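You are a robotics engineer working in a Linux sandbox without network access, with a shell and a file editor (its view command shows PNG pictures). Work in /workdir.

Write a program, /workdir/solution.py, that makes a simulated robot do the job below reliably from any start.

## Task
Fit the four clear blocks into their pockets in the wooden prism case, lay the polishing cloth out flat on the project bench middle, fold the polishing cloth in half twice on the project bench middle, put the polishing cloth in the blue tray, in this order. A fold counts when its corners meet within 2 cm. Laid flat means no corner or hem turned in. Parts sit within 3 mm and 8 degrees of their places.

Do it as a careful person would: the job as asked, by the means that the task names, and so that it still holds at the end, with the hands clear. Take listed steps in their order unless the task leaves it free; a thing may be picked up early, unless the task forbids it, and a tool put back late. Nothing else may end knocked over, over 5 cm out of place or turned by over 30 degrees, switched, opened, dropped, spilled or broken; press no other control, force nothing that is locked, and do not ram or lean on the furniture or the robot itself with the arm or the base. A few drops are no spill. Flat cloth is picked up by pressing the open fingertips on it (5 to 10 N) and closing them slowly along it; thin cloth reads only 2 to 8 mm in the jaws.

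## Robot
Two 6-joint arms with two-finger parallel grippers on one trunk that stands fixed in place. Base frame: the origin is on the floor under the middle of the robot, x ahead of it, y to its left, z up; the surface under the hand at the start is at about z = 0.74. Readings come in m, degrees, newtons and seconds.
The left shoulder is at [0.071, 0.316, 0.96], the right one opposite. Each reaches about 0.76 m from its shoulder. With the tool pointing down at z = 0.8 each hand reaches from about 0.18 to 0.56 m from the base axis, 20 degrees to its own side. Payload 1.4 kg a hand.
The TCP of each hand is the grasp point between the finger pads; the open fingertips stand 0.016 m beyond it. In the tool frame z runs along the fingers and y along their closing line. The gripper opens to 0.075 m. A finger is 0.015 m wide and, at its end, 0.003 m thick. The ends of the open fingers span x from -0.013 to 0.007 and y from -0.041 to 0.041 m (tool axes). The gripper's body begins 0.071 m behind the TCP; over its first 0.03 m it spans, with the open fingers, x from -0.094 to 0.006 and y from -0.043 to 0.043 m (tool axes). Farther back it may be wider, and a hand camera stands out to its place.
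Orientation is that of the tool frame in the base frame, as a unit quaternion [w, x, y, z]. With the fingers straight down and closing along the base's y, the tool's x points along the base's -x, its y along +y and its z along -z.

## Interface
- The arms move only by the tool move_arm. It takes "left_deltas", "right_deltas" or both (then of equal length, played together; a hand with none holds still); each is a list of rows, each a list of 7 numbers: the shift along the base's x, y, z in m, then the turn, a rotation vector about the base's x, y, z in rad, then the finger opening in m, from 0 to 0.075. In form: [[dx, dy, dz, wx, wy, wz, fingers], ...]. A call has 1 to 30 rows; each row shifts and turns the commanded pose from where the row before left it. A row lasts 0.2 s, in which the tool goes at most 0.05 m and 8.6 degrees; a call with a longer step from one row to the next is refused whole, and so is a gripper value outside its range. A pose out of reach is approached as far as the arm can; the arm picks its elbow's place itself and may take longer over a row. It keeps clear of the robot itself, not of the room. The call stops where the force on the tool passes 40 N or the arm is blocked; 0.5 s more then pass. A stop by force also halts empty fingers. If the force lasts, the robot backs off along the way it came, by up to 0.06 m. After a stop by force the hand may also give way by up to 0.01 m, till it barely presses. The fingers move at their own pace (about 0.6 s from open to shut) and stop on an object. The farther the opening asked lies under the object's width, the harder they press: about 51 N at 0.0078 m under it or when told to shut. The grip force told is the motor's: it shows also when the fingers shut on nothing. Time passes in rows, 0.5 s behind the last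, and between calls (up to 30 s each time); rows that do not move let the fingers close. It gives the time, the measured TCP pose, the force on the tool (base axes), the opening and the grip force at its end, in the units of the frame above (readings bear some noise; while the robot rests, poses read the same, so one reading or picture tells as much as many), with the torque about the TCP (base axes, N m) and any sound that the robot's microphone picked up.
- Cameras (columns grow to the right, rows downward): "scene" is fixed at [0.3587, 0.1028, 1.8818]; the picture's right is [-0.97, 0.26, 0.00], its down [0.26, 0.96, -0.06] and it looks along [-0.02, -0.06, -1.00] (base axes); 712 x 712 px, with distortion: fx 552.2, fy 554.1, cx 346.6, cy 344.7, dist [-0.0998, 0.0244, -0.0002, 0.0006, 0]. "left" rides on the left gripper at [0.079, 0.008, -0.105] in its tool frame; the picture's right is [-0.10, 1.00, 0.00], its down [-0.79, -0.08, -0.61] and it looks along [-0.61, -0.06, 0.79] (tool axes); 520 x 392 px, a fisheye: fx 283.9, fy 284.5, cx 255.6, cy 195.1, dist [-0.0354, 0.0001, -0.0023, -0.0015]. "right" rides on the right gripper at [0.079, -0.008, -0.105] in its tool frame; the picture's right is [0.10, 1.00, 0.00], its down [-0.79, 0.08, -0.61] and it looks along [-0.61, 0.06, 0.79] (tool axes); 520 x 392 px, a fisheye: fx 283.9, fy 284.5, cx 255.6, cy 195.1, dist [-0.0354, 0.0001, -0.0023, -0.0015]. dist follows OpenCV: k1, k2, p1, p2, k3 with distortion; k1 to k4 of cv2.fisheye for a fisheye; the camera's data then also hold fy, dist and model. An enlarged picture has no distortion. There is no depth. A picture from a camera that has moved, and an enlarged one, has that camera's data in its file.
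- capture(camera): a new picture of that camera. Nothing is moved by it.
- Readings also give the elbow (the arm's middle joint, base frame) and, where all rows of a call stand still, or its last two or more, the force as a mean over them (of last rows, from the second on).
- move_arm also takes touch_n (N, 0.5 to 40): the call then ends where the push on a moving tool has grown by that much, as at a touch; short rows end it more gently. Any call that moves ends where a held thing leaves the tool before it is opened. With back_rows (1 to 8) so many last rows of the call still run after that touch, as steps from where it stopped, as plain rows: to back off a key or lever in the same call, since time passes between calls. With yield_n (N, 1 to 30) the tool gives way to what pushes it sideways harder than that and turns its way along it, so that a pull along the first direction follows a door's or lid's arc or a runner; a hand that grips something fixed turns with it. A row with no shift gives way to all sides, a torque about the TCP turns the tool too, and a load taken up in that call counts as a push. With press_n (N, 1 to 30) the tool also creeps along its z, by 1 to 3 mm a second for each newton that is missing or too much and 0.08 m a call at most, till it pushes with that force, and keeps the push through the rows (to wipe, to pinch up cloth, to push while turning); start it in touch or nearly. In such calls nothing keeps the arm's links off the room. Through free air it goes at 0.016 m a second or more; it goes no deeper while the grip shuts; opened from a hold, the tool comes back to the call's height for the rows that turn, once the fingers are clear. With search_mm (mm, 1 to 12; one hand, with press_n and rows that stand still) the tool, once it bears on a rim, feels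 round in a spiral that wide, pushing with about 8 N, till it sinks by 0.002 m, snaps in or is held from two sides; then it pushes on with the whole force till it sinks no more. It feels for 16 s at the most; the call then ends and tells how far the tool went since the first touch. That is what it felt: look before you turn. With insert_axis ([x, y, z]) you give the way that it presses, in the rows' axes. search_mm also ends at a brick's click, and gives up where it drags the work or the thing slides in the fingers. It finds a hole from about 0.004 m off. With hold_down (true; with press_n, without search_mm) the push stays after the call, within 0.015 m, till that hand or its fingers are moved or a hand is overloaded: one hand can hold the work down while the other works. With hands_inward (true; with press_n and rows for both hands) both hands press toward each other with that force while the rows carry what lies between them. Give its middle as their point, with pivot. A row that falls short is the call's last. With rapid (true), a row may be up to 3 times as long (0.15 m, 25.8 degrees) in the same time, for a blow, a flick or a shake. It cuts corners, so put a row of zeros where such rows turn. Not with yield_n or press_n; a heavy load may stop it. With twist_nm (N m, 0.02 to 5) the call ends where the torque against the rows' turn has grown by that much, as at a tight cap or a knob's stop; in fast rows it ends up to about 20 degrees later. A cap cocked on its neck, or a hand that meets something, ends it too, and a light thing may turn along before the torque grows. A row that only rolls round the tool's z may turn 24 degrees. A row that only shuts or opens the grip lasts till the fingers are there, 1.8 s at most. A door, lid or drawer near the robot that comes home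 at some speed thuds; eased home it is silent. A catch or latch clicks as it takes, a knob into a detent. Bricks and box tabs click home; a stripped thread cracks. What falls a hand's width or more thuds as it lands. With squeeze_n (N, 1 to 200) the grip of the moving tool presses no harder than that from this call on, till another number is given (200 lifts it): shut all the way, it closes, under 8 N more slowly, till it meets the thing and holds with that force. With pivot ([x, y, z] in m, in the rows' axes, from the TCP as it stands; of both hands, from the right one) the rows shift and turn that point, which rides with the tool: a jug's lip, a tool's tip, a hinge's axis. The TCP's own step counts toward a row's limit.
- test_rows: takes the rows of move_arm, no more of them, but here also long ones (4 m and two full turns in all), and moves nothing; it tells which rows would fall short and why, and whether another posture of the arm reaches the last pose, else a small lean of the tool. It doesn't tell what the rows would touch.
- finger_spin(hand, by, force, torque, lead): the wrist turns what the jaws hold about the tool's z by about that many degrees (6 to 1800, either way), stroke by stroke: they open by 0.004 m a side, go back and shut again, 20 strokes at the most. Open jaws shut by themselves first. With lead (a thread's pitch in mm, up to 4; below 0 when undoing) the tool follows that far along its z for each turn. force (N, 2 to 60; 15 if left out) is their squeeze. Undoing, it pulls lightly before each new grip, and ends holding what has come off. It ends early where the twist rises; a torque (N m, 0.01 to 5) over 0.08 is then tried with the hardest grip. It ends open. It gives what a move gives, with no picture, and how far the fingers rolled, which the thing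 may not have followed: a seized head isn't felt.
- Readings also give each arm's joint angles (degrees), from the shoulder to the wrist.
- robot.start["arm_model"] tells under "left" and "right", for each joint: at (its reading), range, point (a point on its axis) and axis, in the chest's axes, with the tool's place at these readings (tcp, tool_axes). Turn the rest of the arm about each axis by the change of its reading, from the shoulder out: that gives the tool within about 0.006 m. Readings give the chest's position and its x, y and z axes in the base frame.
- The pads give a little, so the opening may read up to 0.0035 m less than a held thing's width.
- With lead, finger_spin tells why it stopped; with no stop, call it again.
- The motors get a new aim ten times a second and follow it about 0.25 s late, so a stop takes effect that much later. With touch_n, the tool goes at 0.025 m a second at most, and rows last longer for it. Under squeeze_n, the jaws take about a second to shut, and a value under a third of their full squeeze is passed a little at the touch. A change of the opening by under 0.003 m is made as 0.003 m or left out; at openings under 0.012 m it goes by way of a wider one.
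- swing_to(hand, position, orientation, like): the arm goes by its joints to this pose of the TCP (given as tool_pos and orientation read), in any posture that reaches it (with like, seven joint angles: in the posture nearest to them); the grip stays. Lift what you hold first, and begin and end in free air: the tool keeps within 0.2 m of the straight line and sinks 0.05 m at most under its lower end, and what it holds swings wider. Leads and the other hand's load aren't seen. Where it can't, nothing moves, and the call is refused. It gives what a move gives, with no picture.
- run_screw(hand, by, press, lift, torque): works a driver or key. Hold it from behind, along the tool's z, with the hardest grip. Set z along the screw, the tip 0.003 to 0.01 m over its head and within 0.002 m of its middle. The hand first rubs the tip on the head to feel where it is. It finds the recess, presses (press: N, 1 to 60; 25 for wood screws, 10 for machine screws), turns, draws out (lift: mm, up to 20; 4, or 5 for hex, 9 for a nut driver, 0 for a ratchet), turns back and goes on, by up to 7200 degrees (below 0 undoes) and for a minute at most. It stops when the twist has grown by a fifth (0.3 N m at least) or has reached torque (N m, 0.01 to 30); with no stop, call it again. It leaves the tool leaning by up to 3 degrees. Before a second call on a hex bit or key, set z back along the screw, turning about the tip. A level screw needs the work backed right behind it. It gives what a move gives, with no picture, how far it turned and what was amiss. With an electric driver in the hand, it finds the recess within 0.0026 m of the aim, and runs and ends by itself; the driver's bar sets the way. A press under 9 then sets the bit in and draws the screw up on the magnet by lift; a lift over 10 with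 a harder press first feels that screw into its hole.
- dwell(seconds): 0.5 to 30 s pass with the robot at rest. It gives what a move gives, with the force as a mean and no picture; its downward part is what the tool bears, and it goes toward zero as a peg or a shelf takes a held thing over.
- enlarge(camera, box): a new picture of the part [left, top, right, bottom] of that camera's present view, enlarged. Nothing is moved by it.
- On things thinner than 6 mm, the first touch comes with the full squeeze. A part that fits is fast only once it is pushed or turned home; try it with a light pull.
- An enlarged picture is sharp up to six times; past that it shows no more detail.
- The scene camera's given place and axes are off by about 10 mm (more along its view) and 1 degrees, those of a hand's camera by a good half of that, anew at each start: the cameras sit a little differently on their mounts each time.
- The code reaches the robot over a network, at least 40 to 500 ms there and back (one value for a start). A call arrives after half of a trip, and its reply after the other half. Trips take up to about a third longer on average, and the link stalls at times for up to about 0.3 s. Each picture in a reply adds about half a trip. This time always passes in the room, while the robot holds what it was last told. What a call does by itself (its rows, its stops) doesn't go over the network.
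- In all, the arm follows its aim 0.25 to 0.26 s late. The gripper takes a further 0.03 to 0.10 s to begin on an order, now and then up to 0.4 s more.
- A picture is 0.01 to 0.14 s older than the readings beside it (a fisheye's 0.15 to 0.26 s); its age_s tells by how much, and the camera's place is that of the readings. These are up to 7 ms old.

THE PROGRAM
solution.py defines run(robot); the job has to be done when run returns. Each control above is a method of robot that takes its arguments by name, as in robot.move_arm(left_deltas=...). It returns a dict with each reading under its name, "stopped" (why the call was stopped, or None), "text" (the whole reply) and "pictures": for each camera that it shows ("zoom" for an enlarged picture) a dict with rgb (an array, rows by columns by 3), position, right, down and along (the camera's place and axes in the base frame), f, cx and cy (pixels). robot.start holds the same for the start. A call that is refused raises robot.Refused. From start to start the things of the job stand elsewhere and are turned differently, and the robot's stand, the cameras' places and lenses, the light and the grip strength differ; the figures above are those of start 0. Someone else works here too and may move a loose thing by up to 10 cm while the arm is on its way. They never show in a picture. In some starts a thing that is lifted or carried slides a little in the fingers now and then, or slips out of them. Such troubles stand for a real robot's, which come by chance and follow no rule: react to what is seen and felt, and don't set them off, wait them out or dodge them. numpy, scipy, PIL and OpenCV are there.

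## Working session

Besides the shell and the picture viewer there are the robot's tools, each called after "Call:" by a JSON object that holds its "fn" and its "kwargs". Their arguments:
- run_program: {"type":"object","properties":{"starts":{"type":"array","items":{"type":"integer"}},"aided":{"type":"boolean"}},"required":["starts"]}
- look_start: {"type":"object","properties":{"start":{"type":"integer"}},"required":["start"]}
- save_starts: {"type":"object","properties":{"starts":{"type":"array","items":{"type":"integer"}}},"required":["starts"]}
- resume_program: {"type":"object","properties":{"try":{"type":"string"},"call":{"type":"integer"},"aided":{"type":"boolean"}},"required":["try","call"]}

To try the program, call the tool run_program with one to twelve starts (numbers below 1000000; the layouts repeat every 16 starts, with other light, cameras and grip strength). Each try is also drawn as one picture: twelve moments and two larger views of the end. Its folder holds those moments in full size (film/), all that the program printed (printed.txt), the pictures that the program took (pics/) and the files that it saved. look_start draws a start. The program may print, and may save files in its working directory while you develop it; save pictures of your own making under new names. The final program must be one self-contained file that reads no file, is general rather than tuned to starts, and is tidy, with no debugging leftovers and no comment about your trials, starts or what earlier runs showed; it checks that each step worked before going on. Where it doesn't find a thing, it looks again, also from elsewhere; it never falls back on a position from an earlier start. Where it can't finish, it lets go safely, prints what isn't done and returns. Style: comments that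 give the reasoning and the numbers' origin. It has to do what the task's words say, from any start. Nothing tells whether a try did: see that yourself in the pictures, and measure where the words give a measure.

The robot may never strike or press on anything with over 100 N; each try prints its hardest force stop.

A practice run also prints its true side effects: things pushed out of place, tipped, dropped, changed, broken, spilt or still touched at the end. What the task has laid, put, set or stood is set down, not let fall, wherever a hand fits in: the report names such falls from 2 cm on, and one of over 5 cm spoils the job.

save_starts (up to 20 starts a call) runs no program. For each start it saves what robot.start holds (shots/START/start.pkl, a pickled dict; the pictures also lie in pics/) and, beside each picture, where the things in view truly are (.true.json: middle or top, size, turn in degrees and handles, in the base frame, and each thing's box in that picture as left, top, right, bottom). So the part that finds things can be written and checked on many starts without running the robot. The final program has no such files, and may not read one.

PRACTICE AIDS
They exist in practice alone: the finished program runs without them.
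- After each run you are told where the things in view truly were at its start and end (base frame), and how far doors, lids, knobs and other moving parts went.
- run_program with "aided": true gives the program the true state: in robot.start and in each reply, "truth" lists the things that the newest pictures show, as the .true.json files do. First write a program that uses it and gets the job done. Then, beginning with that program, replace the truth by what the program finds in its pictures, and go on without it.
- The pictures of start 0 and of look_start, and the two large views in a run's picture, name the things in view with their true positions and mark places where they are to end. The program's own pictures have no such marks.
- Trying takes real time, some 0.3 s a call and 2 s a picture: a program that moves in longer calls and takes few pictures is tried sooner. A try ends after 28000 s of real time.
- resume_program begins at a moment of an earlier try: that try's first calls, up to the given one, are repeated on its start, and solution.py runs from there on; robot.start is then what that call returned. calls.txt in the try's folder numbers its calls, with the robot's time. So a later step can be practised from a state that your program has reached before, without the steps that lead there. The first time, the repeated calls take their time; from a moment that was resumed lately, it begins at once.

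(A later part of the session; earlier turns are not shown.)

```bash
cd /workdir; cat src/l_clothjob.py; cat src/dev.py
```

```text
# ---------------------------------------------------------------------------
# The cloth: laying it out, folding it, and putting it away
# ---------------------------------------------------------------------------

NEARLY_OPEN = 0.72
ROUNDS = 8
SQUARE = np.array([[1, 1, 0], [-1, 1, 0], [-1, -1, 0], [1, -1, 0]]) * SIDE / 2

# How the hands take the line to be folded: how far from its ends, with what opening and push,
# and between which readings the jaws hold all plies.
Pinch = namedtuple("Pinch", "inset span force least most")
ONE_PLY = Pinch(0.012, 0.043, 10.0, 0.0007, 0.005)
TWO_PLIES = Pinch(0.017, 0.054, 18.0, 0.00205, 0.005)

# How the folded cloth is laid: where its middle is to be, the crease's heading, to which side of that the hands
# draw it (1: left), how far their wrists are tipped that way, and over what distance they come down.
Lay = namedtuple("Lay", "middle heading way roll run")


class ClothJob(ClothHands):
    def __init__(self, place):
        super().__init__(place)
        self.left, self.right = self.rig.hands
        self.lane = None        # where the cloth's middle is to be while it is being laid out
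        self.tray_home = None
        self.surround = None
        self.let_go_at = []     # (place, worth as a corner) where the hands last held the cloth
        self.trail = None       # the direction in which it trailed from there
        self.missed = []
        self.hems = []          # for each hem by which it was hung while nearly open, whether that was the near one

    def look(self):
        """How the cloth lies, by an enlarged picture with the arms out of the way."""
        for board_in_view in (False, False, True):
            self.place.park(board_in_view)
            plan = self.place.bench_map(self.rig.look())
            for blob in blobs_in(ndimage.binary_opening(plan.logs[..., 0] - plan.logs[..., 1] > CLOTH_RED, iterations=3), 0.004, plan.step)[:1]:
                surround = (hull_of(plan.xy[blob])[:, None] + arc(0.035, 0, 315, 7)).reshape(-1, 2)
                self.surround = at_height(surround, BENCH_Z)
                lie = Lie(self.rig.look(None, self.surround), surround.min(0) - 0.015, surround.max(0) + 0.015, plan.bare[0] - plan.bare[1])
                self.rig.robot.note('lie', tag=self.tag, low=surround.min(0), high=surround.max(0)); truth_log(self.rig, self.tag, lie)
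                return lie
        raise Trouble("the cloth can't be seen")

    def still_lies(self, lie):
        """Someone may have moved the cloth while the hands were on their way."""
        area = lie.strayed(self.rig.look(None, self.surround)); log('   strayed', round(area * 1e6))
        return area < 0.0004

    def slide_tray(self, shift):
        """Takes the tray by the middle of its right wall and slides it along the bench."""
        rig, hand, T = self.rig, self.right, self.place.pose_of(TRAY)
        yaw = wrap(yaw_of(T), math.pi / 2)
        wall = T[:3, 3] + along(yaw - math.pi / 2) * (TRAY_SIDE / 2 - 0.002) + 0.011 * EZ
        self.facing_play = 3 * DEG
        self.hover(self.poses_for({hand: Goal(wall, yaw)})[1], 0.035)
        self.lead({hand: Goal(wall, yaw)}, speed=0.08)
        rig.set_grip(hand, 0, rows=5); log('   tray grip', hand.opening, hand.force)
        self.lead({hand: Goal(wall + shift, yaw)}, speed=0.08)
        rig.set_grip(hand, 0.035, rows=3)
        self.lead({hand: Goal(wall + shift + 0.07 * EZ, yaw)})
        self.place.park()
        found = self.place.find(TRAY)
        self.place.enter(TRAY, found[0] if found else shifted(T, shift))

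    def make_room(self):
        """Chooses a lane for laying out. The bench's middle is to the robot's left, so the lane is as far to the
        right of it as the right arm's reach demands. The tray is slid aside if it is in the way."""
        room = self.room
        self.place.survey()
        heap = room.things.pop("cloth", None)
        rim = at_height(round_the_rim(SQUARE[:, :2] * 1.06, 0.02)[0], 0.005)
        # The hands can't begin to lay the cloth down nearer than 0.215 m, and must draw it out by some centimetres.
        x, middle = max(0.26, room.front + 0.025) + SIDE / 2, room.left - 0.59

        def fault(lane):
            reach = np.linalg.norm((lane + SQUARE[3] - self.right.shoulder)[:2])
            return (((lane[1] - middle) / 0.06) ** 2 + (max(0, reach - 0.59) / 0.02) ** 2
                    + 8 * (1 - room.clearance(lane + rim, ("tray",), bench=False) / 0.03) ** 2)

        self.lane = min((vec(x, middle + aside, BENCH_Z) for aside in np.arange(-0.11, 0.045, 0.005)), key=fault)
        tray = apply(self.place.pose_of(TRAY), at_height(round_the_rim(TRAY.outline, 0.01)[0], 0))
        shift = self.lane[1] - SIDE / 2 - 0.035 - tray[:, 1].max()
        if heap and cdist(apply(heap[1], at_height(round_the_rim(heap[0].outline, 0.01)[0], 0)), tray).min() < 0.02:
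            shift = min(shift, -0.05)
        log('lane', self.lane[:2], 'middle', room.left - 0.59, 'shift', shift, list(room.things))
        if shift < -0.012:
            if self.tray_home is None:
                self.tray_home = self.place.pose_of(TRAY)[:3, 3]
            self.slide_tray(EY * shift)

    def tray_back(self):
        for _ in range(2):
            if self.tray_home is not None and np.linalg.norm(self.tray_home - self.place.pose_of(TRAY)[:3, 3]) > 0.015:
                self.slide_tray(self.tray_home - self.place.pose_of(TRAY)[:3, 3])

    # Laying out. Hung from two points and drawn over the bench, a cloth trails its true corners last,
    # and they lie open. Hung from two neighbouring corners, it comes down flat.

    def choose_tips(self, lie):
        """The two tips that are likeliest to be neighbouring corners: their worth, the facing across
        the line between them, and the poses for pinching them."""
        rated = []
        for tip in lie.tips():
            held = [worth for place, worth in self.let_go_at if np.linalg.norm(place - tip.place) < 0.07 and lie.share < 0.85]
            worth = min([tip.clean] + held)
            score = 2 * worth - sum(np.linalg.norm(place - tip.place) < 0.03 for place in self.missed)
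            if self.trail is not None and lie.share < 0.7:
                behind = lie.rim @ self.trail
                score += 0.8 * ((tip.place @ self.trail - behind.min()) / np.ptp(behind)) ** 2
            rated.append((tip.place, worth, score, bool(held) and worth < 0.3))
        options = []
        for (a, worth_a, score_a, stale_a), (b, worth_b, score_b, stale_b) in itertools.permutations(rated, 2):
            distance, facing = np.linalg.norm(b - a), wrap(heading(b - a) - math.pi / 2)
            if 0.15 < distance < 0.43 and abs(facing) < 105 * DEG:
                score = score_a + score_b - 3 * (stale_a and stale_b and lie.share < 0.7) + 2 * math.exp(-((distance - SIDE) / 0.1) ** 2)
                if lie.share > 0.3:     # a hem is straight, and the hands lay best going away from the robot
                    score += math.exp(-(lie.bulge(a, b) / 0.03) ** 2) - 3 * ((lie.middle - a) @ along(facing)[:2] > 0)
                options.append((score, (a, b), (worth_a, worth_b), facing))
        best = (-5,)
        self.facing_play = 30 * DEG
        for score, places, worths, facing in sorted(options, key=lambda option: -option[0]):
            if score < best[0]:
                break
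            grips = {hand: self.grip_for(hand, lie, place, facing) for hand, place in zip((self.right, self.left), places)}
            score -= 0.2 * sum(strain for strain, _ in grips.values())
            poses = {hand: T for hand, (_, T) in grips.items()}
            if score > best[0] and space_between(*(hand.bulk(T) for hand, T in poses.items())) > 0.015:
                best = (score, dict(zip(grips, worths)), facing, poses)
        log(' tips', [(r[0].round(3).tolist(), round(r[1], 2), round(r[2], 2), r[3]) for r in rated])
        if len(best) == 1:
            raise Trouble("no two corners of the cloth can be reached")
        log(' pair', round(best[0], 2), [fingertip(T)[:2] for T in best[3].values()], round(best[2] / DEG))
        return best[1:]

    def choose_hem(self, lie, corners):
        """Of a cloth that is nearly open, the near or the far hem, whichever has the better corners.
        Gives their worth, the facing across the hem, and the poses for pinching them."""
        self.facing_play, options = 15 * DEG, []
        for a, b in itertools.permutations(corners, 2):
            facing = wrap(heading(b - a) - math.pi / 2)
            if np.linalg.norm(b - a) < 1.1 * SIDE and abs(facing) < 50 * DEG:
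                grips = {hand: self.grip_for(hand, lie, place, facing) for hand, place in zip((self.right, self.left), (a, b))}
                # With both fingertips on the cloth, a pinch is 31 mm from a corner that is sound.
                flaws = vec(*(np.linalg.norm(fingertip(T)[:2] - place) - 0.031 for (_, T), place in zip(grips.values(), (a, b))))
                cost = flaws.max() + flaws.sum() + 0.002 * sum(strain for strain, _ in grips.values()) + 0.012 * self.hems.count((a + b)[0] / 2 < lie.middle[0])
                options.append((cost, {hand: float(flaw < 0.012) for hand, flaw in zip(grips, flaws)}, facing, {hand: T for hand, (_, T) in grips.items()}))
                log('  hem', ((a + b) / 2).round(2), (flaws * 1e3).round(), round(cost, 3))
        return min(options, key=lambda option: option[0])[1:]

    def hang(self, lie, worths, facing, poses):
        """Lifts the cloth by two pinches, stretches it, and draws it out along the lane."""
        self.rig.robot.note('pair', G=list(poses.values()))
        hands, tips = list(poses), {hand: fingertip(T) for hand, T in poses.items()}
        self.hover(poses)
        if not self.still_lies(lie):
            return
        if not self.pinch(poses):
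            self.missed += [tips[hand][:2] for hand in hands if not self.holds(hand)]
            self.undo_pinch({hand: np.zeros(3) for hand in hands}); log(' missed')
            return
        # A pinched hem that is turned over stays turned in, so the hands draw the cloth the way it leaves them.
        # A heap is drawn toward the robot, which leaves its true corners where they are best taken next.
        way = 1 if lie.share > 0.3 and (lie.middle - tips[self.right][:2]) @ along(facing)[:2] < 0 else -1
        last = self.lane[0] + SIDE / 2 - 0.005 if way > 0 else max(0.255, self.room.front + 0.04)
        first = last - way * 0.385
        twist = {hand: wrap(stance_of(T)[0] - facing) for hand, T in poses.items()}

        def station(x, z, span):
            return {hand: Goal(vec(x, self.lane[1] + hand.sign * span / 2, BENCH_Z + z), twist[hand]) for hand in hands}

        span = np.linalg.norm(tips[self.left] - tips[self.right]) - PINCH_SPAN
        inward = along(facing + math.pi / 2) * PINCH_SPAN / 2
        self.lead({hand: Goal(tips[hand] + 0.09 * EZ - 0.04 * way * along(facing) - hand.sign * inward, facing + twist[hand]) for hand in hands},
                  station(first + 0.11 * way, 0.37, span), speed=0.16)
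        span = self.stretch(span)
        # The cloth hangs 0.29 to 0.33 m long, and up to 7 cm less under a pinch that is not at a corner.
        # Its lower hem must meet the bench at a shallow slant, or it is tucked under.
        low = station(first + 0.16 * way, 0.265, span) if min(worths.values()) > 0.5 else station(first + 0.21 * way, 0.215, span)
        end = station(last, 0.006, min(span, SIDE - 0.03))
        if not self.lead(station(first, 0.345, span), station(first, 0.315, span), low, station(last - 0.02 * way, 0.02, min(span, SIDE - 0.03)), end):
            self.lead(end)
        log(' laid', way, round(span, 3), [hand.opening for hand in hands], list(worths.values()))
        self.let_go_at = [(fingertip(hand.at)[:2], worths[hand]) for hand in hands]
        self.trail, self.missed = vec(-way, 0), []
        self.hems = self.hems + [way < 0] if lie.share > NEARLY_OPEN else []
        self.undo_pinch({hand: EY * hand.sign * (span < SIDE - 0.04) for hand in hands})

    def iron(self, lie, corner):
        """Smooths out a corner that is curled: the jaws open on the cloth, so that one finger pins it
        while the other wipes outward. Says whether a hand could reach."""
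        foot = lie.rim_from(corner)[0]
        short = np.linalg.norm(corner - foot)
        outward = unit(at_height([corner - foot + 0.012 * unit(corner - lie.middle)], 0)[0])
        tip = at_height([foot], BENCH_Z)[0] - outward * np.clip(short + 0.008, 0.03, 0.04)
        self.facing_play = 8 * DEG
        strain, hand, facing = min(((sum(self.poses_for({hand: Goal(tip + outward * out, facing)})[0] for out in (0, 0.035 + short)), hand, facing)
                                    for hand in self.rig.hands for facing in heading(outward) + vec(90, -90) * DEG), key=lambda option: option[0])
        log(' iron', hand.side, round(strain, 1), corner.round(2), round(short * 1e3))
        if strain > 12:
            return False
        T = self.poses_for({hand: Goal(tip, facing)})[1][hand]
        self.rig.robot.note('pair', G=[T])
        self.hover({hand: T}, 0.014)
        self.lead({hand: goal_of(raised(T, 0.035))}, {hand: goal_of(raised(T, 0.016))})
        jaws = np.linspace(0.014, OPEN, 8)
        steps = [shifted(T, T[:3, 1] * np.sign(T[:3, 1] @ outward) * (opening - 0.014) / 2) for opening in jaws]
        steps += line(steps[-1], shifted(steps[-1], outward * short), 0.06)
        pressed = [hand.pressing(step, 7) for step in steps]
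        way = line(hand.aim, T, rows=2) + line(T, pressed[0], rows=3) + pressed[1:] + pressed[-1:] + line(steps[-1], raised(steps[-1], 0.04), rows=4)
        self.rig.play({hand: way}, {hand: np.r_[[0.014] * 4, jaws, [OPEN] * (len(way) - 12)]})
        return True

    def lay_out(self):
        """Gives the cloth's lie once it is flat."""
        ironed = 0
        for attempt in range(ROUNDS):
            self.tag = f'r{attempt}'
            lie = self.look()
            if lie.share < NEARLY_OPEN:
                self.hang(lie, *self.choose_tips(lie))
                continue
            corners = lie.full_square()
            gaps = cdist(corners, lie.rim).min(1)
            log('  gaps', corners.round(2).tolist(), (gaps * 1e3).round(), round(lie.shortfall(corners) * 1e3))
            if lie.shortfall(corners) < 0.011 + 0.0003 * attempt:
                return lie
            if ironed < 2 and 0.009 < gaps.max() < 0.03 and self.iron(lie, corners[gaps.argmax()]):
                ironed += 1
            else:
                ironed = 0
                self.hang(lie, *self.choose_hem(lie, corners))
        raise Trouble("the cloth won't lie flat")

    def centre(self, lie):
        """Draws the flat cloth by its left hem onto the bench's middle, as far as there is room."""
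        corners = at_height(lie.full_square(), BENCH_Z)
        middle, rim = corners.mean(0), at_height(lie.rim[::15], BENCH_Z + 0.005)
        want = vec(self.room.front + 0.24, self.room.left - 0.59, BENCH_Z) - middle
        pull = np.sign(want) * np.maximum(0, np.abs(want) - 0.025)
        pull[0] = max(pull[0], 0.41 - middle[0]) * (pull[0] < 0)
        while pull[1] > 0.01 and self.room.clearance(rim + pull, ("tray",), bench=False) < 0.012:
            pull[1] -= 0.005
        log(' centre', want, pull)
        if pull[1] > 0.015:
            right, left = halving_line(corners[:, :2], 90 * DEG)
            facing = heading(left - right)
            self.shove({self.left: Goal(left - along(facing) * 0.018 + along(facing + math.pi / 2) * np.clip(-pull[0] / pull[1], 0, 0.6) * SIDE / 2,
                                        facing - math.pi * (facing > 0))}, middle, middle + pull, 0)
            self.tag = 'centred'
            return self.look()
        return lie

    # Folding. The hands pinch both ends of the line to be folded, lift it till the halves hang
    # side by side, and draw these out on the bench.

    def fold_way(self, ends, pinch, lay):
        """The stations from the pinch to the finished fold."""
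        middle, angle = (ends[0] + ends[1]) / 2, heading(ends[1] - ends[0])
        span = np.linalg.norm(ends[1] - ends[0]) - 2 * pinch.inset
        onward = along(lay.heading + math.pi / 2) * lay.way
        end = lay.middle + onward * (SIDE / 4 - pinch.span / 2)
        start = end - onward * (lay.run + 0.03)

        def station(point, z, angle, roll):
            return {hand: Goal(point + EZ * z + along(angle) * hand.sign * span / 2, angle, -lay.way * roll) for hand in (self.right, self.left)}

        # The halves hang 0.15 to 0.165 m long.
        return ([station(middle, 0, angle, 0), station(middle, 0.07, angle, lay.roll / 3),
                 station((middle + start) / 2, 0.185, (angle + lay.heading) / 2, lay.roll)]
                + [station(end - onward * back, z, lay.heading, lay.roll)
                   for back, z in ((lay.run + 0.03, 0.18), (lay.run, 0.158), (0.6 * lay.run, 0.115), (0.02, 0.02), (0, 0.008))])

    def fold(self, direction, pinch, lays, lie=None):
        """Folds the cloth along its middle line of about this direction; says whether that was carried out."""
        for attempt in range(5):
            lie = lie or self.look()
            ends = halving_line(lie.quadrangle()[0], direction)
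            self.facing_play = 8 * DEG
            strain = math.inf
            for lay in lays:
                option = self.steady(self.fold_way(ends, pinch, lay))
                if option[0] < strain - 2:
                    (strain, stations), chosen = option, lay
                if strain < 8:
                    break
            log(' fold', round(strain, 1), chosen, [(round(g.facing / DEG), round(g.lean / DEG)) for g in stations[0].values()])
            poses = self.poses_for(stations[0])[1]
            self.rig.robot.note('pair', G=list(poses.values()))
            self.hover(poses, pinch.span)
            if self.still_lies(lie):
                self.pinch(poses, pinch.force); fold_log(self.rig, 'up', poses)
                if all(pinch.least < hand.opening < pinch.most for hand in poses):
                    self.lead(*stations[1:4]); fold_log(self.rig, 'hang', {h: h.aim for h in poses})
                    self.lead(*stations[4:]); fold_log(self.rig, 'down', {h: h.aim for h in poses})
                    self.let_go(*poses, span=0.026)
                    return True
                self.undo_pinch({hand: np.zeros(3) for hand in poses}, pinch.span)
            lie = None
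        return False

    def fold_twice(self, lie):
        y = min(lie.middle[1], max(lie.middle[1] - 0.05, 0.11))
        self.fold(90 * DEG, ONE_PLY, [Lay(vec(0.42, lie.middle[1], BENCH_Z), 90 * DEG, 1, roll * DEG, 0.24) for roll in (30, 20)], lie)
        self.tag = 'fold1'
        right, left = halving_line(self.look().quadrangle()[0], 90 * DEG)
        middle, facing = (right + left) / 2, heading(left - right)
        self.shove({hand: Goal(middle + along(facing) * hand.sign * 0.115, facing) for hand in (self.right, self.left)},
                   middle, vec(max(0.42, self.room.front + 0.19), y - 0.02, BENCH_Z), 5 * DEG - facing)
        self.tag = 'turned'
        self.fold(105 * DEG, TWO_PLIES, [Lay(vec(x, y - 0.02, BENCH_Z), heading * DEG, 1, roll * DEG, 0.24)
                                         for roll in (32, 24) for heading in (100, 90) for x in (0.41, 0.39)])
        self.tag = 'fold2'
        return self.look()

    # Putting away

    def put_away(self, lie):
        T = self.place.pose_of(TRAY)
        tray, yaw = T[:3, 3], wrap(yaw_of(T), math.pi / 2)
        inward = along(yaw - math.pi / 2)
        back, crease = halving_line(lie.quadrangle()[0], 190 * DEG)
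        for _ in range(2):
            askew = wrap(heading(inward) - heading(crease - back))
            if abs(askew) < 20 * DEG:
                break
            middle, to = (back + crease) / 2, tray - inward * 0.27
            self.facing_play = 5 * DEG
            hand, facing = min(itertools.product(self.rig.hands, vec(-135, -90, -45, 0, 45) * DEG), key=lambda option: sum(
                self.poses_for({option[0]: goal})[0] for goal in (Goal(middle, option[1]), Goal(to, option[1] + askew))))
            self.shove({hand: Goal(middle, facing)}, middle, to, 1.15 * askew)
            self.tag = 'shoved'
            back, crease = halving_line(self.look().quadrangle()[0], heading(crease - back) + 0.9 * askew)
        self.facing_play = 8 * DEG
        tip, facing, end = crease + unit(back - crease) * 0.012, heading(crease - back) + math.pi / 2, tray + inward * 0.078
        marks = [(tray - inward * 0.145, 0.05), (tray - inward * 0.08, 0.05), (tray, 0.035), (end, 0.02), (end, 0.008)]
        _, stations = min((self.steady([{hand: Goal(tip, facing)}] + [{hand: Goal(point + EZ * z, yaw)} for point, z in marks])
                           for hand in self.rig.hands), key=lambda option: option[0])
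        poses = self.poses_for(stations[0])[1]
        self.rig.robot.note('pair', G=list(poses.values()))
        self.hover(poses, 0.036)
        self.pinch(poses)
        self.lead(*stations[1:], speed=0.08)
        self.let_go(*poses)
        self.tag = 'tray'
        self.look()
        self.tray_back()

# ---- development only
import pickle as _pk, time as _tm
class Rec:
    """wraps the robot; logs all replies"""
    def __init__(s, robot):
        s.r=robot; s.start=robot.start; s.Refused=robot.Refused; s.n=0; s.f=open('log.pkl','wb'); s.truth={}
        s.keep('start',{},robot.start); s.t0=_tm.time()
    def keep(s,name,kw,r):
        for t in r.get('truth',[]): s.truth[t['name']]=t
        d={k:v for k,v in r.items() if k!='pictures'}
        d['pictures']={c:{a:b for a,b in p.items() if a!='rgb'} for c,p in r.get('pictures',{}).items()}
        _pk.dump((s.n,name,kw,d),s.f); s.f.flush()
    def note(s,_n,**kw):
        _pk.dump((s.n,'note:'+_n,kw,{}),s.f); s.f.flush()
    def __getattr__(s,name):
        f=getattr(s.r,name)
        def g(**kw):
            r=f(**kw); s.n+=1; s.last=r; s.keep(name,kw,r); return r
        return g
np.set_printoptions(precision=4,suppress=True,linewidth=170)
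_LOG=[None]
def log(*a):
    if _LOG[0] is None: _LOG[0]=open('log.txt','w')
    print(*a,file=_LOG[0]); _LOG[0].flush()
S6=vec(1e3,1e3,1e3,57.3,57.3,57.3)
def szoom(rig,c,half):
    u=rig.scene.project(vec(*c)); k=half*rig.scene.f[0]/np.linalg.norm(rig.scene.T[:3,3]-vec(*c))
    return rig.robot.enlarge(camera='scene',box=[int(v) for v in np.clip(np.r_[u-k,u+k],0,711)])
def quick(robot):
    """Rig and Place with a stored calibration (or a new one); also after a resume. -> robot,rig,place,start number"""
    resumed='scene' not in robot.start.get('pictures',{}) or robot.start.get('t',0)>0
    class Shim:
        def __getattr__(s,n): return getattr(robot,n)
    shim=Shim()
    if resumed:
        st=dict(robot.dwell(seconds=0.5)); st['pictures']={c:robot.capture(camera=c)['pictures'][c] for c in ('scene','left','right')}; shim.start=st
    rb=Rec(shim); rig=Rig(rb)
    if resumed:
        for h in rig.hands:
            h.grip=0.0 if h.opening<0.008 else h.opening
            rig.reset_command(h)
    place=Place(rig); key=tuple(np.round(rb.start['pictures']['scene']['position'],3).tolist())
    if key in CALS:
        s,hands,scene,corner=CALS[key]
        for h,c in zip(rig.hands,hands):
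            q=h.joints(h.aim); h.base,h.offsets,h.mount=[np.array(a) for a in c]; h.aim=h.pose_at(q)
        rig.scene.T=np.array(scene)
        place.room.front,place.room.left=corner or find_bench_corner(rig.look())
    else:
        s=KEYS.get(key); place.get_ready()
    rb.note('cal',hands=[(h.base,h.offsets,h.mount) for h in rig.hands],scene=rig.scene.T,front=place.room.front,left=place.room.left)
    return rb,rig,place,s
def truth_log(rig,tag,lie=None):
    t=rig.robot.truth.get('polishing cloth')
    extra=''
    if lie is not None:
        q,flaw=lie.quadrangle(); extra=f'share {lie.share:.2f} quad {(side_lengths(q)*1e3).round()} flaw {flaw*1e3:.0f}'
    if t:
        C=np.array(t['own_corners']); D=cdist(C,C)*1e3
        extra+=f" open {t['lies_open']} top {t['top_z']} mid {C.mean(0)[:2].round(3)} d01,23,12,03,02,13 {np.array([D[0,1],D[2,3],D[1,2],D[0,3],D[0,2],D[1,3]]).round()}"
        if tag in('hang','fold1','turned','fold2','tray','shoved'): extra+=f' C {((C-C.mean(0))*1e3).round().astype(int).tolist()}'
    log(rig.robot.n,'==',tag,extra,[h.opening for h in rig.hands] if tag=='hang' else '')
def fold_log(rig,tag,poses):
    rig.look(rig.right); C=np.array(rig.robot.truth['polishing cloth']['own_corners']); D=cdist(C,C)*1e3
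    P=[fingertip(T) for T in poses.values()]; a=heading(P[1]-P[0]); R=np.array([along(a-math.pi/2),along(a),EZ]); o=(P[0]+P[1])/2*vec(1,1,0)+EZ*BENCH_Z
    log('   ',rig.robot.n,tag,[h.opening for h in poses],((C-o)@R.T*1e3).round().astype(int).tolist(),np.array([D[0,1],D[2,3],D[1,2],D[0,3],D[0,2],D[1,3]]).round())
```

```bash
cd /workdir; cat src/h_setup.py src/i_blockjob.py
```

```text
# ---------------------------------------------------------------------------
# Getting to know the place
# ---------------------------------------------------------------------------

CASE = CaseShape()
CLOTH_RED = 0.21      # the cloth's redness is 0.43 over the bench's, the sheen on its folds' 0.25, the board's 0.13
THING_NAMES = {CASE: "case", TRAY: "tray", BOARD: "board"}


def blobs_in(mask, least, step):
    """The mask's separate parts of at least this area (m2), the largest first."""
    labels, count = ndimage.label(mask)
    areas = np.bincount(labels.ravel())[1:] * step ** 2
    return [labels == i + 1 for i in np.argsort(-areas) if areas[i] >= least]


def hull_of(points):
    """The anticlockwise convex outline of level points, without its finest corners."""
    hull = cv2.convexHull(np.asarray(points[:, :2], np.float32))
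    return cv2.approxPolyDP(hull, 0.002, True)[:, 0].astype(float)


class Place:
    """The robot at its bench: travel through free air, and what the scene camera tells."""

    def __init__(self, rig):
        self.rig = rig
        front, left = find_bench_corner(rig.scene)
        self.room = Room(front, left - 0.04)        # before calibration the wall may be 4 cm nearer

    def travel(self, hand, T, grip=None):
        """Takes a hand to T through free air; says whether it got there."""
        way = free_way(self.room, hand, hand.aim, T)
        return self.rig.play({hand: way}, None if grip is None else {hand: grip}) is None

    def park(self, board_in_view=False):
        """Takes both hands to their resting poses, the right one first if the left is to turn inward."""
        goals = {hand: resting_pose(hand, board_in_view and hand is self.rig.left) for hand in self.rig.hands[::-1]}
        for attempt in range(3):
            ways = {hand: free_way(self.room, hand, hand.aim, T) for hand, T in goals.items()
                    if np.linalg.norm(gap(hand.aim, T)[:3]) > 0.03}
            if attempt or board_in_view:
                for hand, way in ways.items():
                    self.rig.play({hand: way})
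            elif ways:
                self.rig.play(ways)

    def bench_map(self, view, z=BENCH_Z + 0.02):
        """The bench within the arms' reach, as a map, with its log colours less the bare bench's."""
        room = self.room
        plan = Plan(view, (room.front - 0.04, room.left - 1.2), (room.front + 0.66, room.left), 0.002, z)
        logs = np.log(cv2.GaussianBlur(plan.rgb, (0, 0), 1) + 8)
        plan.bare = np.median(logs[plan.seen & (plan.xy[..., 0] > room.front + 0.03)], 0)
        plan.logs = logs - plan.bare
        return plan

    def find(self, shape, view=None):
        """The case, tray or board by the scene camera: its pose and an enlarged view, or None."""
        view, room = view or self.rig.look(), self.room
        yaws = np.arange(0, {CASE: 360, TRAY: 90, BOARD: 180}[shape], 6) * DEG
        roughs = search_for(view, shape, (room.front - 0.08, room.left - 1.25), (room.front + 0.66, room.left + 0.04), yaws)
        T = max((fit_shape(shape, rough, [view], (0.01, 0.006, 0.004), LEVEL) for rough in roughs[:3]), key=lambda fit: fit[1])[0]
        zoom = self.rig.look(None, ball(T[:3, 3], shape.radius + 0.025))
        T, share = sight(zoom, shape, T, 0.02)
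        log('find', THING_NAMES[shape], T[:3, 3], yaw_of(T) / DEG, share)
        return (T, zoom) if share > 0.4 else None

    def enter(self, shape, T):
        """Notes where the case, tray or board stands."""
        T = level_pose(*T[:2, 3], BENCH_Z, yaw_of(T))
        self.room.things[THING_NAMES[shape]] = (CASE.box if shape is CASE else shape, T)
        return T

    def pose_of(self, shape):
        return self.room.things[THING_NAMES[shape]][1]

    def study(self, shape, visits):
        """Sightings of a thing for the calibration; `visits` lists (hand, how many views, from how far).
        They are taken again if the thing was moved meanwhile."""
        found = self.find(shape) or self.find(shape)
        for _ in range(3):
            if not found:
                break
            T, view = found
            sightings = [(None, view, shape, inverse(view.T) @ T)]
            T = self.enter(shape, T)
            for hand, count, distances in visits:
                poses = viewpoints_round(self.room, hand, T[:3, 3], distances)
                for outlook in spread_out(hand, poses, count) if poses else []:
                    self.travel(hand, outlook)
                    view = self.rig.look(hand)
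                    seen, share = sight(view, shape, T, 0.06)
                    if share > 0.6:
                        sightings.append((hand, view, shape, inverse(view.T) @ seen))
                self.park()
            found = self.find(shape)
            if found and np.linalg.norm((found[0] - T)[:2, 3]) < 0.003:
                return sightings
        raise Trouble(f"the {THING_NAMES[shape]} can't be made out")

    def get_ready(self):
        rig, sightings = self.rig, []
        self.park()
        for shape, visits in ((TRAY, [(rig.right, 6, (0.3, 0.38)), (rig.left, 3, (0.32, 0.42))]),
                              (CASE, [(rig.left, 7, (0.24, 0.3))])):
            sightings += self.study(shape, visits)
            things = {shape: self.pose_of(shape) for _, _, shape, _ in sightings}
            errors = calibrate(rig, things, sightings)
            log('calibrated', len(sightings), (errors * 1e3).round(1))
            for thing, T in things.items():
                self.enter(thing, T)
            self.room.front, self.room.left = find_bench_corner(rig.look())

    def survey(self):
        """With the arms out of the way, notes all that stands on the bench. Gives the bench's map."""
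        self.park(board_in_view=True)
        view, things = self.rig.look(), self.room.things
        for shape, name in THING_NAMES.items():
            if name in things and fit_shape(shape, things[name][1], [view], (0.003,), LEVEL * 1e-4)[1] > 0.55:
                continue        # it is where it was
            found = self.find(shape, view)
            if found:
                self.enter(shape, found[0])
        plan = self.bench_map(view)
        red, green, blue = plan.logs.transpose(2, 0, 1)
        plan.taken = plan.covered(apply(self.pose_of(TRAY), at_height(widened(TRAY.outline, 0.006), 0)))
        case = plan.covered(apply(self.pose_of(CASE), at_height(widened(CASE.box.outline, 0.006), 0)))
        x, y = (plan.xy - (self.room.front, self.room.left)).transpose(2, 0, 1)
        grey = ndimage.binary_closing(red < -0.22, iterations=3)
        # The cloth is far redder than the bench, and the shirt beside the wall far bluer.
        # The grey tub stands in the far right corner, and goes on where the shelves hide it.
        for name, mask, height, onward in (("cloth", red - green > CLOTH_RED, 0.075, 0), ("shirt", blue - red > 0.55, 0.09, 0),
                                           ("tub", grey & (abs(x - 0.41) < 0.08) & (abs(y + 0.97) < 0.17), 0.13, 0.15)):
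            things.pop(name, None)
            for blob in blobs_in(ndimage.binary_opening(mask & ~plan.taken & ~case, iterations=2), 0.001, plan.step)[:1]:
                outline = hull_of(np.r_[plan.xy[blob], plan.xy[blob] + (onward, 0)])
                things[name] = Prism(outline - outline.mean(0), 0, height), level_pose(*outline.mean(0), BENCH_Z, 0)
                plan.taken |= ndimage.binary_dilation(plan.covered(outline), iterations=5)
        return plan


# ---------------------------------------------------------------------------
# Fitting the blocks into the case
# ---------------------------------------------------------------------------

def at_rest(name, T, views):
    """A block that lies within 6 degrees of flat on a face lies flat, on the bench or on the board."""
    normals = np.r_[at_height(BLOCKS[name].normals, 0), [EZ, -EZ]] @ T[:3, :3].T
    lowest = normals[normals[:, 2].argmin()]
    if lowest[2] > -math.cos(6 * DEG):
        return T
    T = pose(turn(np.cross(lowest, -EZ)) @ T[:3, :3], T[:3, 3])
    foot = lowest_of(name, T)
    level = min(BENCH_Z + vec(0, BOARD_HEIGHT), key=lambda z: abs(z - foot - 0.001))
    return fit_shape(BLOCKS[name], raised(T, level - foot), views, (0.002, 0.001, 0.0008), LEVEL)[0]


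# The headings, in each block's frame, in which it has a corner or a round side to go first.
LEADS = {"triangle": vec(90, 210, 330) * DEG, "half-round": vec(90, 60, 120, 225, 315) * DEG,
         "oblong": vec(45, 135, 225, 315) * DEG, "round": np.arange(0, 360, 45) * DEG}
DEPTH = CASE.FOAM - CASE.FLOOR


class BlockJob:
    """The case and the blocks stand on the left, where only the left arm reaches."""

    def __init__(self, place):
        self.place, self.rig, self.room, self.hand = place, place.rig, place.room, place.rig.left
        self.random = np.random.default_rng(0)
        self.loose = {}
        self.case_home = place.pose_of(CASE)[:3, 3]

    # What lies where

    def pocket(self, name):
        """The pose of a block that is seated."""
        return self.place.pose_of(CASE) @ pose(None, (*CASE.POCKETS[name], CASE.FLOOR + BLOCK_HEIGHT / 2))

    def note(self, name, T):
        """Notes where a loose block lies; T is None if that isn't known."""
        CASE.filled.discard(name)
        self.loose.pop(name, None)
        self.room.things.pop(name, None)
        if T is not None:
            self.loose[name], self.room.things[name] = T, (BLOCKS[name], T)

    def note_seated(self, *names):
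        """Notes these blocks as seated, and all seated ones as lying where the case is now."""
        CASE.filled.update(names)
        for name in CASE.filled:
            self.loose.pop(name, None)
            self.room.things[name] = BLOCKS[name], self.pocket(name)

    def spots(self, plan):
        """Where loose blocks seem to lie: small patches that are greener than the bench, and not dark."""
        red, green, _ = plan.logs.transpose(2, 0, 1)
        x, y = plan.xy.transpose(2, 0, 1)
        mask = ((green - red > 0.055) & (green > -0.6) & plan.seen & ~plan.taken
                & (x > self.room.front + 0.002) & (x < self.room.front + 0.53) & (y < self.room.left - 0.015))
        for name in CASE.filled:
            mask &= ~plan.covered(apply(self.pocket(name), at_height(widened(OUTLINES[name], 0.005), 0)))
        spots = []
        for blob in blobs_in(ndimage.binary_opening(mask, iterations=3), 0.00035, plan.step):
            points = plan.xy[blob].astype(np.float32)
            count = int(len(points) * plan.step ** 2 / 0.0029) + 1       # blocks that touch show as one patch
            if count <= 3:
                spots += list(cv2.kmeans(points, count, None, (cv2.TERM_CRITERIA_MAX_ITER, 20, 0), 3, cv2.KMEANS_PP_CENTERS)[2])
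        spots = [(np.linalg.norm(spot - self.hand.shoulder[:2]), vec(*spot, plan.z)) for spot in spots]
        return [spot for reach, spot in sorted(spots, key=lambda item: item[0]) if reach < 0.72]

    def close_views(self, spot, radius, distance):
        """Enlarged views of a spot from two sides."""
        poses = (viewpoints_round(self.room, self.hand, spot, (distance,))
                 or viewpoints_round(self.room, self.hand, spot, (distance + 0.08, distance + 0.16)))
        views = []
        for T in spread_out(self.hand, poses, 2) if poses else []:
            self.place.travel(self.hand, T, OPEN)
            views.append(self.rig.look(self.hand, ball(spot, radius)))
        return views

    def take_stock(self):
        """Finds the loose blocks. Those that still lie where they were need no second look."""
        spots = self.spots(self.place.survey())
        self.note_seated()
        for name, T in list(self.loose.items()):
            others = [spot for spot in spots if np.linalg.norm((spot - T[:3, 3])[:2]) > 0.015]
            if len(others) == len(spots):
                self.note(name, None)
            spots = others
        missing = [name for name in BLOCKS if name not in self.loose and name not in CASE.filled]
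        spots = spots[:len(missing) + 1] if missing else []
        log('stock', missing, spots)
        from_above = [self.rig.look(None, ball(spot, 0.09)) for spot in spots]
        seen = []
        for spot, view in zip(spots, from_above):
            views = [view] + self.close_views(spot, 0.05, 0.24)
            levels = (CASE.FLOOR, CASE.FOAM) if self.room.within("case", spot) > 0 else (0, BOARD_HEIGHT)
            seen.append((views, identify(missing, spot, levels, views, self.random)))
            log(' spot', spot, {n: round(float(s), 2) for n, (s, _) in seen[-1][1].items()})
        shares = np.array([[found[name][0] for name in missing] for _, found in seen]).reshape(len(seen), len(missing))
        for i, j in zip(*linear_sum_assignment(shares, maximize=True)):
            name, (views, found) = missing[j], seen[i]
            T = found[name][1]
            if shares[i, j] > 0.42:
                self.note(name, T if self.room.within("case", T[:3, 3]) > 0 else at_rest(name, T, views))

    def inspect(self, names):
        """Looks from two sides whether these blocks are seated: their tops must be where they belong
        against the case in the same pictures. Gives the names of those that aren't."""
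        views = self.close_views(self.place.pose_of(CASE)[:3, 3] + 0.02 * EZ, 0.125, 0.26)
        self.note_seated(*names)
        for i, view in enumerate(views):
            T, share = sight(view, CASE, self.place.pose_of(CASE), 0.11)
            log('  inspect case', round(share, 2), gap(self.place.pose_of(CASE), T) * S6)
            if i == 0 and share > 0.5:
                self.place.enter(CASE, T)
            view.T = self.place.pose_of(CASE) @ inverse(T) @ view.T
        amiss = []
        for name in names:
            seated = self.pocket(name)
            T, share = fit_shape(BLOCK_TOPS[name], seated, views, (0.004, 0.002, 0.0012, 0.0008), vec(0.001, 0.001, 0.003, 0.05, 0.05, 0.05))
            log('  inspect', name, round(share, 2), gap(seated, T) * S6)
            if share < 0.55 or abs(T[2, 3] - seated[2, 3]) > 0.003 or T[2, 2] < math.cos(7 * DEG):
                amiss.append(name)
                self.note(name, None)
        self.note_seated()
        return amiss

    def refit(self, name, T, view, spreads, strays, axes=np.eye(3)):
        """A block's pose near T in one view, and the share of its edges that were found. The fit keeps
        to `spreads`; where that fails, the block is first sought in the directions `strays`."""
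        fit = fit_shape(BLOCKS[name], T, [view], (0.004, 0.003, 0.002, 0.0012, 0.0008), spreads, axes)
        if fit[1] > 0.65:
            return fit
        stages = stages_for([view], T[:3, 3])
        rough = best_pose(name, T[None, :3, :3], T[None, :3, 3], [view], stages, self.random, strays, axes)[0]
        return max(fit, fit_shape(BLOCKS[name], rough, [view], (0.002, 0.0012, 0.0008), spreads, axes), key=lambda fit: fit[1])

    # Taking and carrying

    def highest_over(self, T):
        """The pose up to 6 cm above T from which the hand can travel, as far as it is in reach."""
        poses = [raised(T, dz) for dz in np.arange(0, 0.061, 0.01)]
        return ([T] + list(itertools.takewhile(self.hand.reaches, poses)))[-1]

    def let_go(self, opening):
        rig, hand = self.rig, self.hand
        rig.set_grip(hand, opening, rows=2)
        clear = shifted(hand.aim, way_out(hand.aim) * 0.04)
        rig.move(hand, clear, self.highest_over(clear), speed=0.1)

    def holds(self, grasp):
        """The pads give, so the opening may read 3.5 mm short of the block."""
        return -0.005 < self.hand.opening - grasp.width < 0.002

    def pick(self, name, move):
        """Takes a block; gives its pose in the tool's frame, or None."""
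        rig, hand, block = self.rig, self.hand, self.loose[name]
        self.note(name, None)
        grasp = block @ move.grasp.tool
        hover = shifted(grasp, way_out(grasp) * 0.04)
        self.place.travel(hand, self.highest_over(hover), move.opening)
        rig.move(hand, hover)
        view = rig.look(hand, ball(block[:3, 3], 0.045))
        seen, share = self.refit(name, block, view, vec(0.003, 0.003, 2e-4, 0.01, 0.01, 0.1), vec(1, 1, 0, 0, 0, 1))
        log(rig.robot.n, 'hover', name, round(share, 2), gap(block, seen) * S6)
        if share < 0.4 or np.linalg.norm(gap(block, seen)[:3]) > 0.008:
            return None         # someone has moved it
        grasp = seen @ move.grasp.tool
        rig.home_in(hand, shifted(grasp, way_out(grasp) * 0.018), grasp)
        log(rig.robot.n, 'down', gap(grasp, hand.at) * S6)
        if np.linalg.norm(gap(grasp, hand.at)[:3]) > 0.006:
            return None
        # The jaws centre the block and turn it square to them; the rest of the error stays.
        miss, y = gap(move.grasp.tool, inverse(seen) @ hand.at), move.grasp.tool[:3, 1]
        held = inverse(nudged(move.grasp.tool, np.r_[miss[:3] - y * (miss[:3] @ y), y * (miss[3:] @ y)]))
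        rig.set_grip(hand, move.grasp.width - 0.009, rows=3)
        log(rig.robot.n, 'gripped', hand.opening, move.grasp.width)
        return held if self.holds(move.grasp) else None

    def carry(self, name, held, goal):
        """Takes a held block up, across and down to its pose `goal`, as low as the things on the way allow."""
        hand, start = self.hand, self.hand.aim
        end = goal @ inverse(held)
        points = np.r_[apply(held, BLOCKS[name].corners), finger_points(hand.opening)]

        def lifted(T, height):
            return raised(T, max(0, height - apply(T, points)[:, 2].min()))

        for height in BENCH_Z + CARRY_HEIGHT + vec(0, 0.012, 0.025, 0.045):
            across = [lifted(T, height) for T in sweep(hand, lifted(start, height), lifted(end, height), 0.13)]
            if all(self.room.clearance(apply(T, points)) > 0.006 and self.room.body_clearance(hand, T) > 0.005 for T in across):
                break
        way = line(start, lifted(start, height), 0.08) + across
        if way[-1][2, 3] > end[2, 3] + 0.001:
            way += line(way[-1], end, 0.08)
        return self.rig.play({hand: eased(start, way)}) is None

    def lay_down(self, name, held, goal):
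        """Sets a held block down a little above its goal, so that it isn't pressed into the bench."""
        return self.carry(name, held, raised(goal, 0.002))

    def set_aside(self, name, held):
        """Lays a held block down on a free spot, the way up that it has in the hand."""
        block = self.hand.aim @ held
        for _, spot in Planner(self.room, self.hand, name).free_spots(block[:3, 3]):
            swing = heading(spot - self.hand.shoulder) - heading(block[:3, 3] - self.hand.shoulder)
            goal = pose(turn(EZ * swing) @ block[:3, :3], spot)
            goal = raised(goal, spot[2] - lowest_of(name, goal))
            if self.hand.reaches(goal @ inverse(held)):
                self.lay_down(name, held, goal)
                return

    # Seating

    def look_at_case(self, name, held):
        """From over the pocket: notes where the case is now, and gives the block's pose in the hand."""
        rig, hand, case = self.rig, self.hand, self.place.pose_of(CASE)
        view = rig.look(hand, ball((hand.at @ held)[:3, 3], 0.05))
        # One view tells depth poorly, so the block is taken to have slid down rather than away.
        seen, share = self.refit(name, hand.at @ held, view, vec(3e-4, 3e-4, 6e-4, 0.04, 0.04, 0.04), vec(0.6, 0.6, 1, 1, 1, 1))
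        log(rig.robot.n, 'in hand', round(share, 2), gap(hand.at @ held, seen) * S6)
        rig.robot.note('fit', name=name, T=seen, what='held')
        if share > 0.45:
            held = inverse(hand.at) @ seen
        view = rig.look(hand)
        outline = np.round(view.project(apply(hand.at @ held, BLOCKS[name].corners * 1.1))).astype(np.int32)
        cv2.fillConvexPoly(view.blind, cv2.convexHull(outline), 1)
        T, share = fit_shape(CASE, case, [view], (0.008, 0.005, 0.003, 0.002, 0.0012), vec(0.02, 0.02, 0.002, 0.005, 0.005, 0.2))
        log(rig.robot.n, 'case', round(share, 2), gap(case, T) * S6)
        if share < 0.5:
            return held, False
        self.place.enter(CASE, T)
        self.note_seated()
        return held, True

    def slide_in(self, name, held, goal, lead):
        """The pockets leave 1 mm of play and the arm is good to 2. So the block comes down tilted and
        4 mm short, with its corner toward `lead` dipping into the pocket, and slides on until the walls
        have guided it home; the light case gives way a little. Says whether the block sank."""
        rig, hand = self.rig, self.hand

        def tool(forward_by, height, tilt=5 * DEG):
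            T = pose(turn(np.cross(EZ, lead) * tilt) @ goal[:3, :3], goal[:3, 3])
            T = raised(T, BENCH_Z + CASE.FOAM + height - lowest_of(name, T))
            return shifted(T, lead * (forward_by + math.sin(tilt) * BLOCK_HEIGHT / 2)) @ inverse(held)

        miss = rig.home_in(hand, tool(-0.004, 0.012), tool(-0.004, 0.002))
        log(rig.robot.n, 'low', gap(tool(-0.004, 0.002), hand.at) * S6)
        steps = [tool(-0.004, -0.007), tool(0.007, -0.01), tool(0.003, -DEPTH - 0.004, 0)]
        rig.move(hand, *(shifted(T, -miss) for T in steps), speed=0.02)
        home = goal @ inverse(held)
        log(rig.robot.n, 'in', gap(home, hand.at) * S6, hand.force, lead)
        if hand.at[2, 3] - home[2, 3] > 0.002:      # it may only be canted: rock it under a light push
            rock = [nudged(raised(hand.aim, -0.006), np.r_[0.004 * along(a), 0.035 * along(a + math.pi / 2) + 0.04 * math.sin(a) * EZ])
                    for a in np.arange(0, 720, 60) * DEG]
            rig.play({hand: rock + [hand.aim] * 2})
            log(rig.robot.n, 'rocked', gap(home, hand.at) * S6, hand.force)
        return hand.at[2, 3] - home[2, 3] < 0.003

    def seat(self, name, move, held):
        """Puts a held block into its pocket; says whether it sank."""
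        rig, hand = self.rig, self.hand
        way_round, tried = inverse(self.pocket(name)) @ move.goal, []
        for _ in range(4):
            over = raised(self.pocket(name) @ way_round, CARRY_HEIGHT - CASE.FLOOR)
            if not self.carry(name, held, over) or not self.holds(move.grasp):
                return False
            held, found = self.look_at_case(name, held)
            goal = self.pocket(name) @ way_round
            drift = self.place.pose_of(CASE)[:3, 3] - self.case_home
            leads = []
            for angle in LEADS[name]:
                lead = goal[:3, :3] @ along(angle)
                tilted = pose(turn(np.cross(EZ, lead) * 5 * DEG) @ goal[:3, :3], goal[:3, 3] + 0.012 * EZ) @ inverse(held)
                slack = spare(hand.joints(tilted))
                if found and slack > 0 and hand.reaches(goal @ inverse(held), margin=0):
                    leads.append((max(0, 1 - slack / (8 * DEG)) + max(0, 1 - self.room.body_clearance(hand, tilted) / 0.01)
                                  + 30 * lead @ drift + tried.count(angle) + 0.4 * (name == "half-round") * (angle != 90 * DEG), angle))
            if not leads:
                break
            tried.append(min(leads)[1])
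            if self.slide_in(name, held, goal, goal[:3, :3] @ along(tried[-1])):
                return self.holds(move.grasp)
        if self.holds(move.grasp):
            self.set_aside(name, held)
        return False

    def draw_case_nearer(self):
        """Where a pocket is at the edge of the arm's reach, draws the case 3 cm toward the shoulder:
        with the shut fingers in an empty pocket, or by a block that is seated."""
        rig, hand, case = self.rig, self.hand, self.place.pose_of(CASE)
        pull = -0.03 * along(heading(case[:3, 3] - hand.shoulder))
        handles = []
        for name in BLOCKS:
            pocket = self.pocket(name)
            # Pulled off its middle, the case also turns.
            turning = 40 * abs(cross2(unit(pull), pocket[:3, 3] - case[:3, 3])) - 20 * unit(pull) @ (pocket[:3, 3] - case[:3, 3])
            if name in CASE.filled:
                planner = Planner(self.room, hand, name)
                handles += [(cost + turning, pocket @ grasp.tool, opening, grasp.width - 0.009, 0.002)
                            for cost, grasp, opening in planner.picks(pocket, [g for g in grasps_for(name) if g.seats])[:1]]
            else:
                for lean in vec(10, 20, 30) * DEG:
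                    R = tool_axes(heading(-pull), lean)
                    T = pose(R, pocket[:3, 3] - 0.009 * EZ - R @ vec(0.0025, 0, TIP))
                    handles.append((pose_cost(self.room, hand, T, 0, ("case",)) + turning, T, 0, 0, 0.012))
        cost, T, opening, grip, slack = min(handles, key=lambda handle: handle[0])
        log('draw case', cost, T[:3, 3])
        if cost < math.inf:
            self.place.travel(hand, self.highest_over(raised(T, 0.04)), opening)
            rig.home_in(hand, raised(T, 0.02), T)
            rig.set_grip(hand, grip, rows=2)
            rig.move(hand, shifted(hand.aim, pull + unit(pull) * slack), speed=0.03)
            rig.move(hand, shifted(hand.aim, -unit(pull) * 0.004))
            self.let_go(opening)
        self.place.survey()
        self.note_seated()

    def hardest_pocket(self):
        """The cost of seating a block in the least handy of the empty pockets."""
        return max(min([cost for cost, _ in Planner(self.room, self.hand, name).seating_grasps(self.pocket(name))], default=math.inf)
                   for name in BLOCKS if name not in CASE.filled)

    def work(self):
        """Goes on until all four blocks are seen to be seated."""
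        drawn = 0
        for _ in range(16):
            if len(CASE.filled) == len(BLOCKS) and not self.inspect(list(BLOCKS)):
                return
            if len(self.loose) + len(CASE.filled) < len(BLOCKS):
                self.take_stock()
            sunk = [name for name, T in self.loose.items() if np.linalg.norm(gap(self.pocket(name), T)[:3]) < 0.004]
            if sunk:
                lying = {name: self.loose[name] for name in sunk}
                for name in self.inspect(sunk):
                    self.note(name, lying[name])
                if len(CASE.filled) == len(BLOCKS):
                    continue
            hardest = self.hardest_pocket()
            log('hardest', hardest)
            if hardest > (1e9 if drawn else 4.2) and drawn < 3:
                drawn += 1
                self.draw_case_nearer()
                continue
            options = [(moves[0], name) for name, T in self.loose.items()
                       for moves in [Planner(self.room, self.hand, name).moves(T, self.pocket(name))] if moves]
            log('options', [(name, round(float(m.cost), 1), m.seats) for m, name in options])
            if not options:
                self.loose.clear()      # look at them anew
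                continue
            # A block that lies on the case is in the others' way.
            move, name = min(options, key=lambda option: option[0].cost - 9 * (self.room.within("case", self.loose[option[1]][:3, 3]) > 0))
            held = self.pick(name, move)
            if held is not None and not move.seats:
                self.lay_down(name, held, move.goal)
            elif held is not None and self.seat(name, move, held):
                self.note_seated(name)
            self.let_go(move.opening if held is None else move.grasp.width + 0.007)
        raise Trouble("these blocks aren't in their pockets: " + ", ".join(BLOCKS.keys() - CASE.filled))
```

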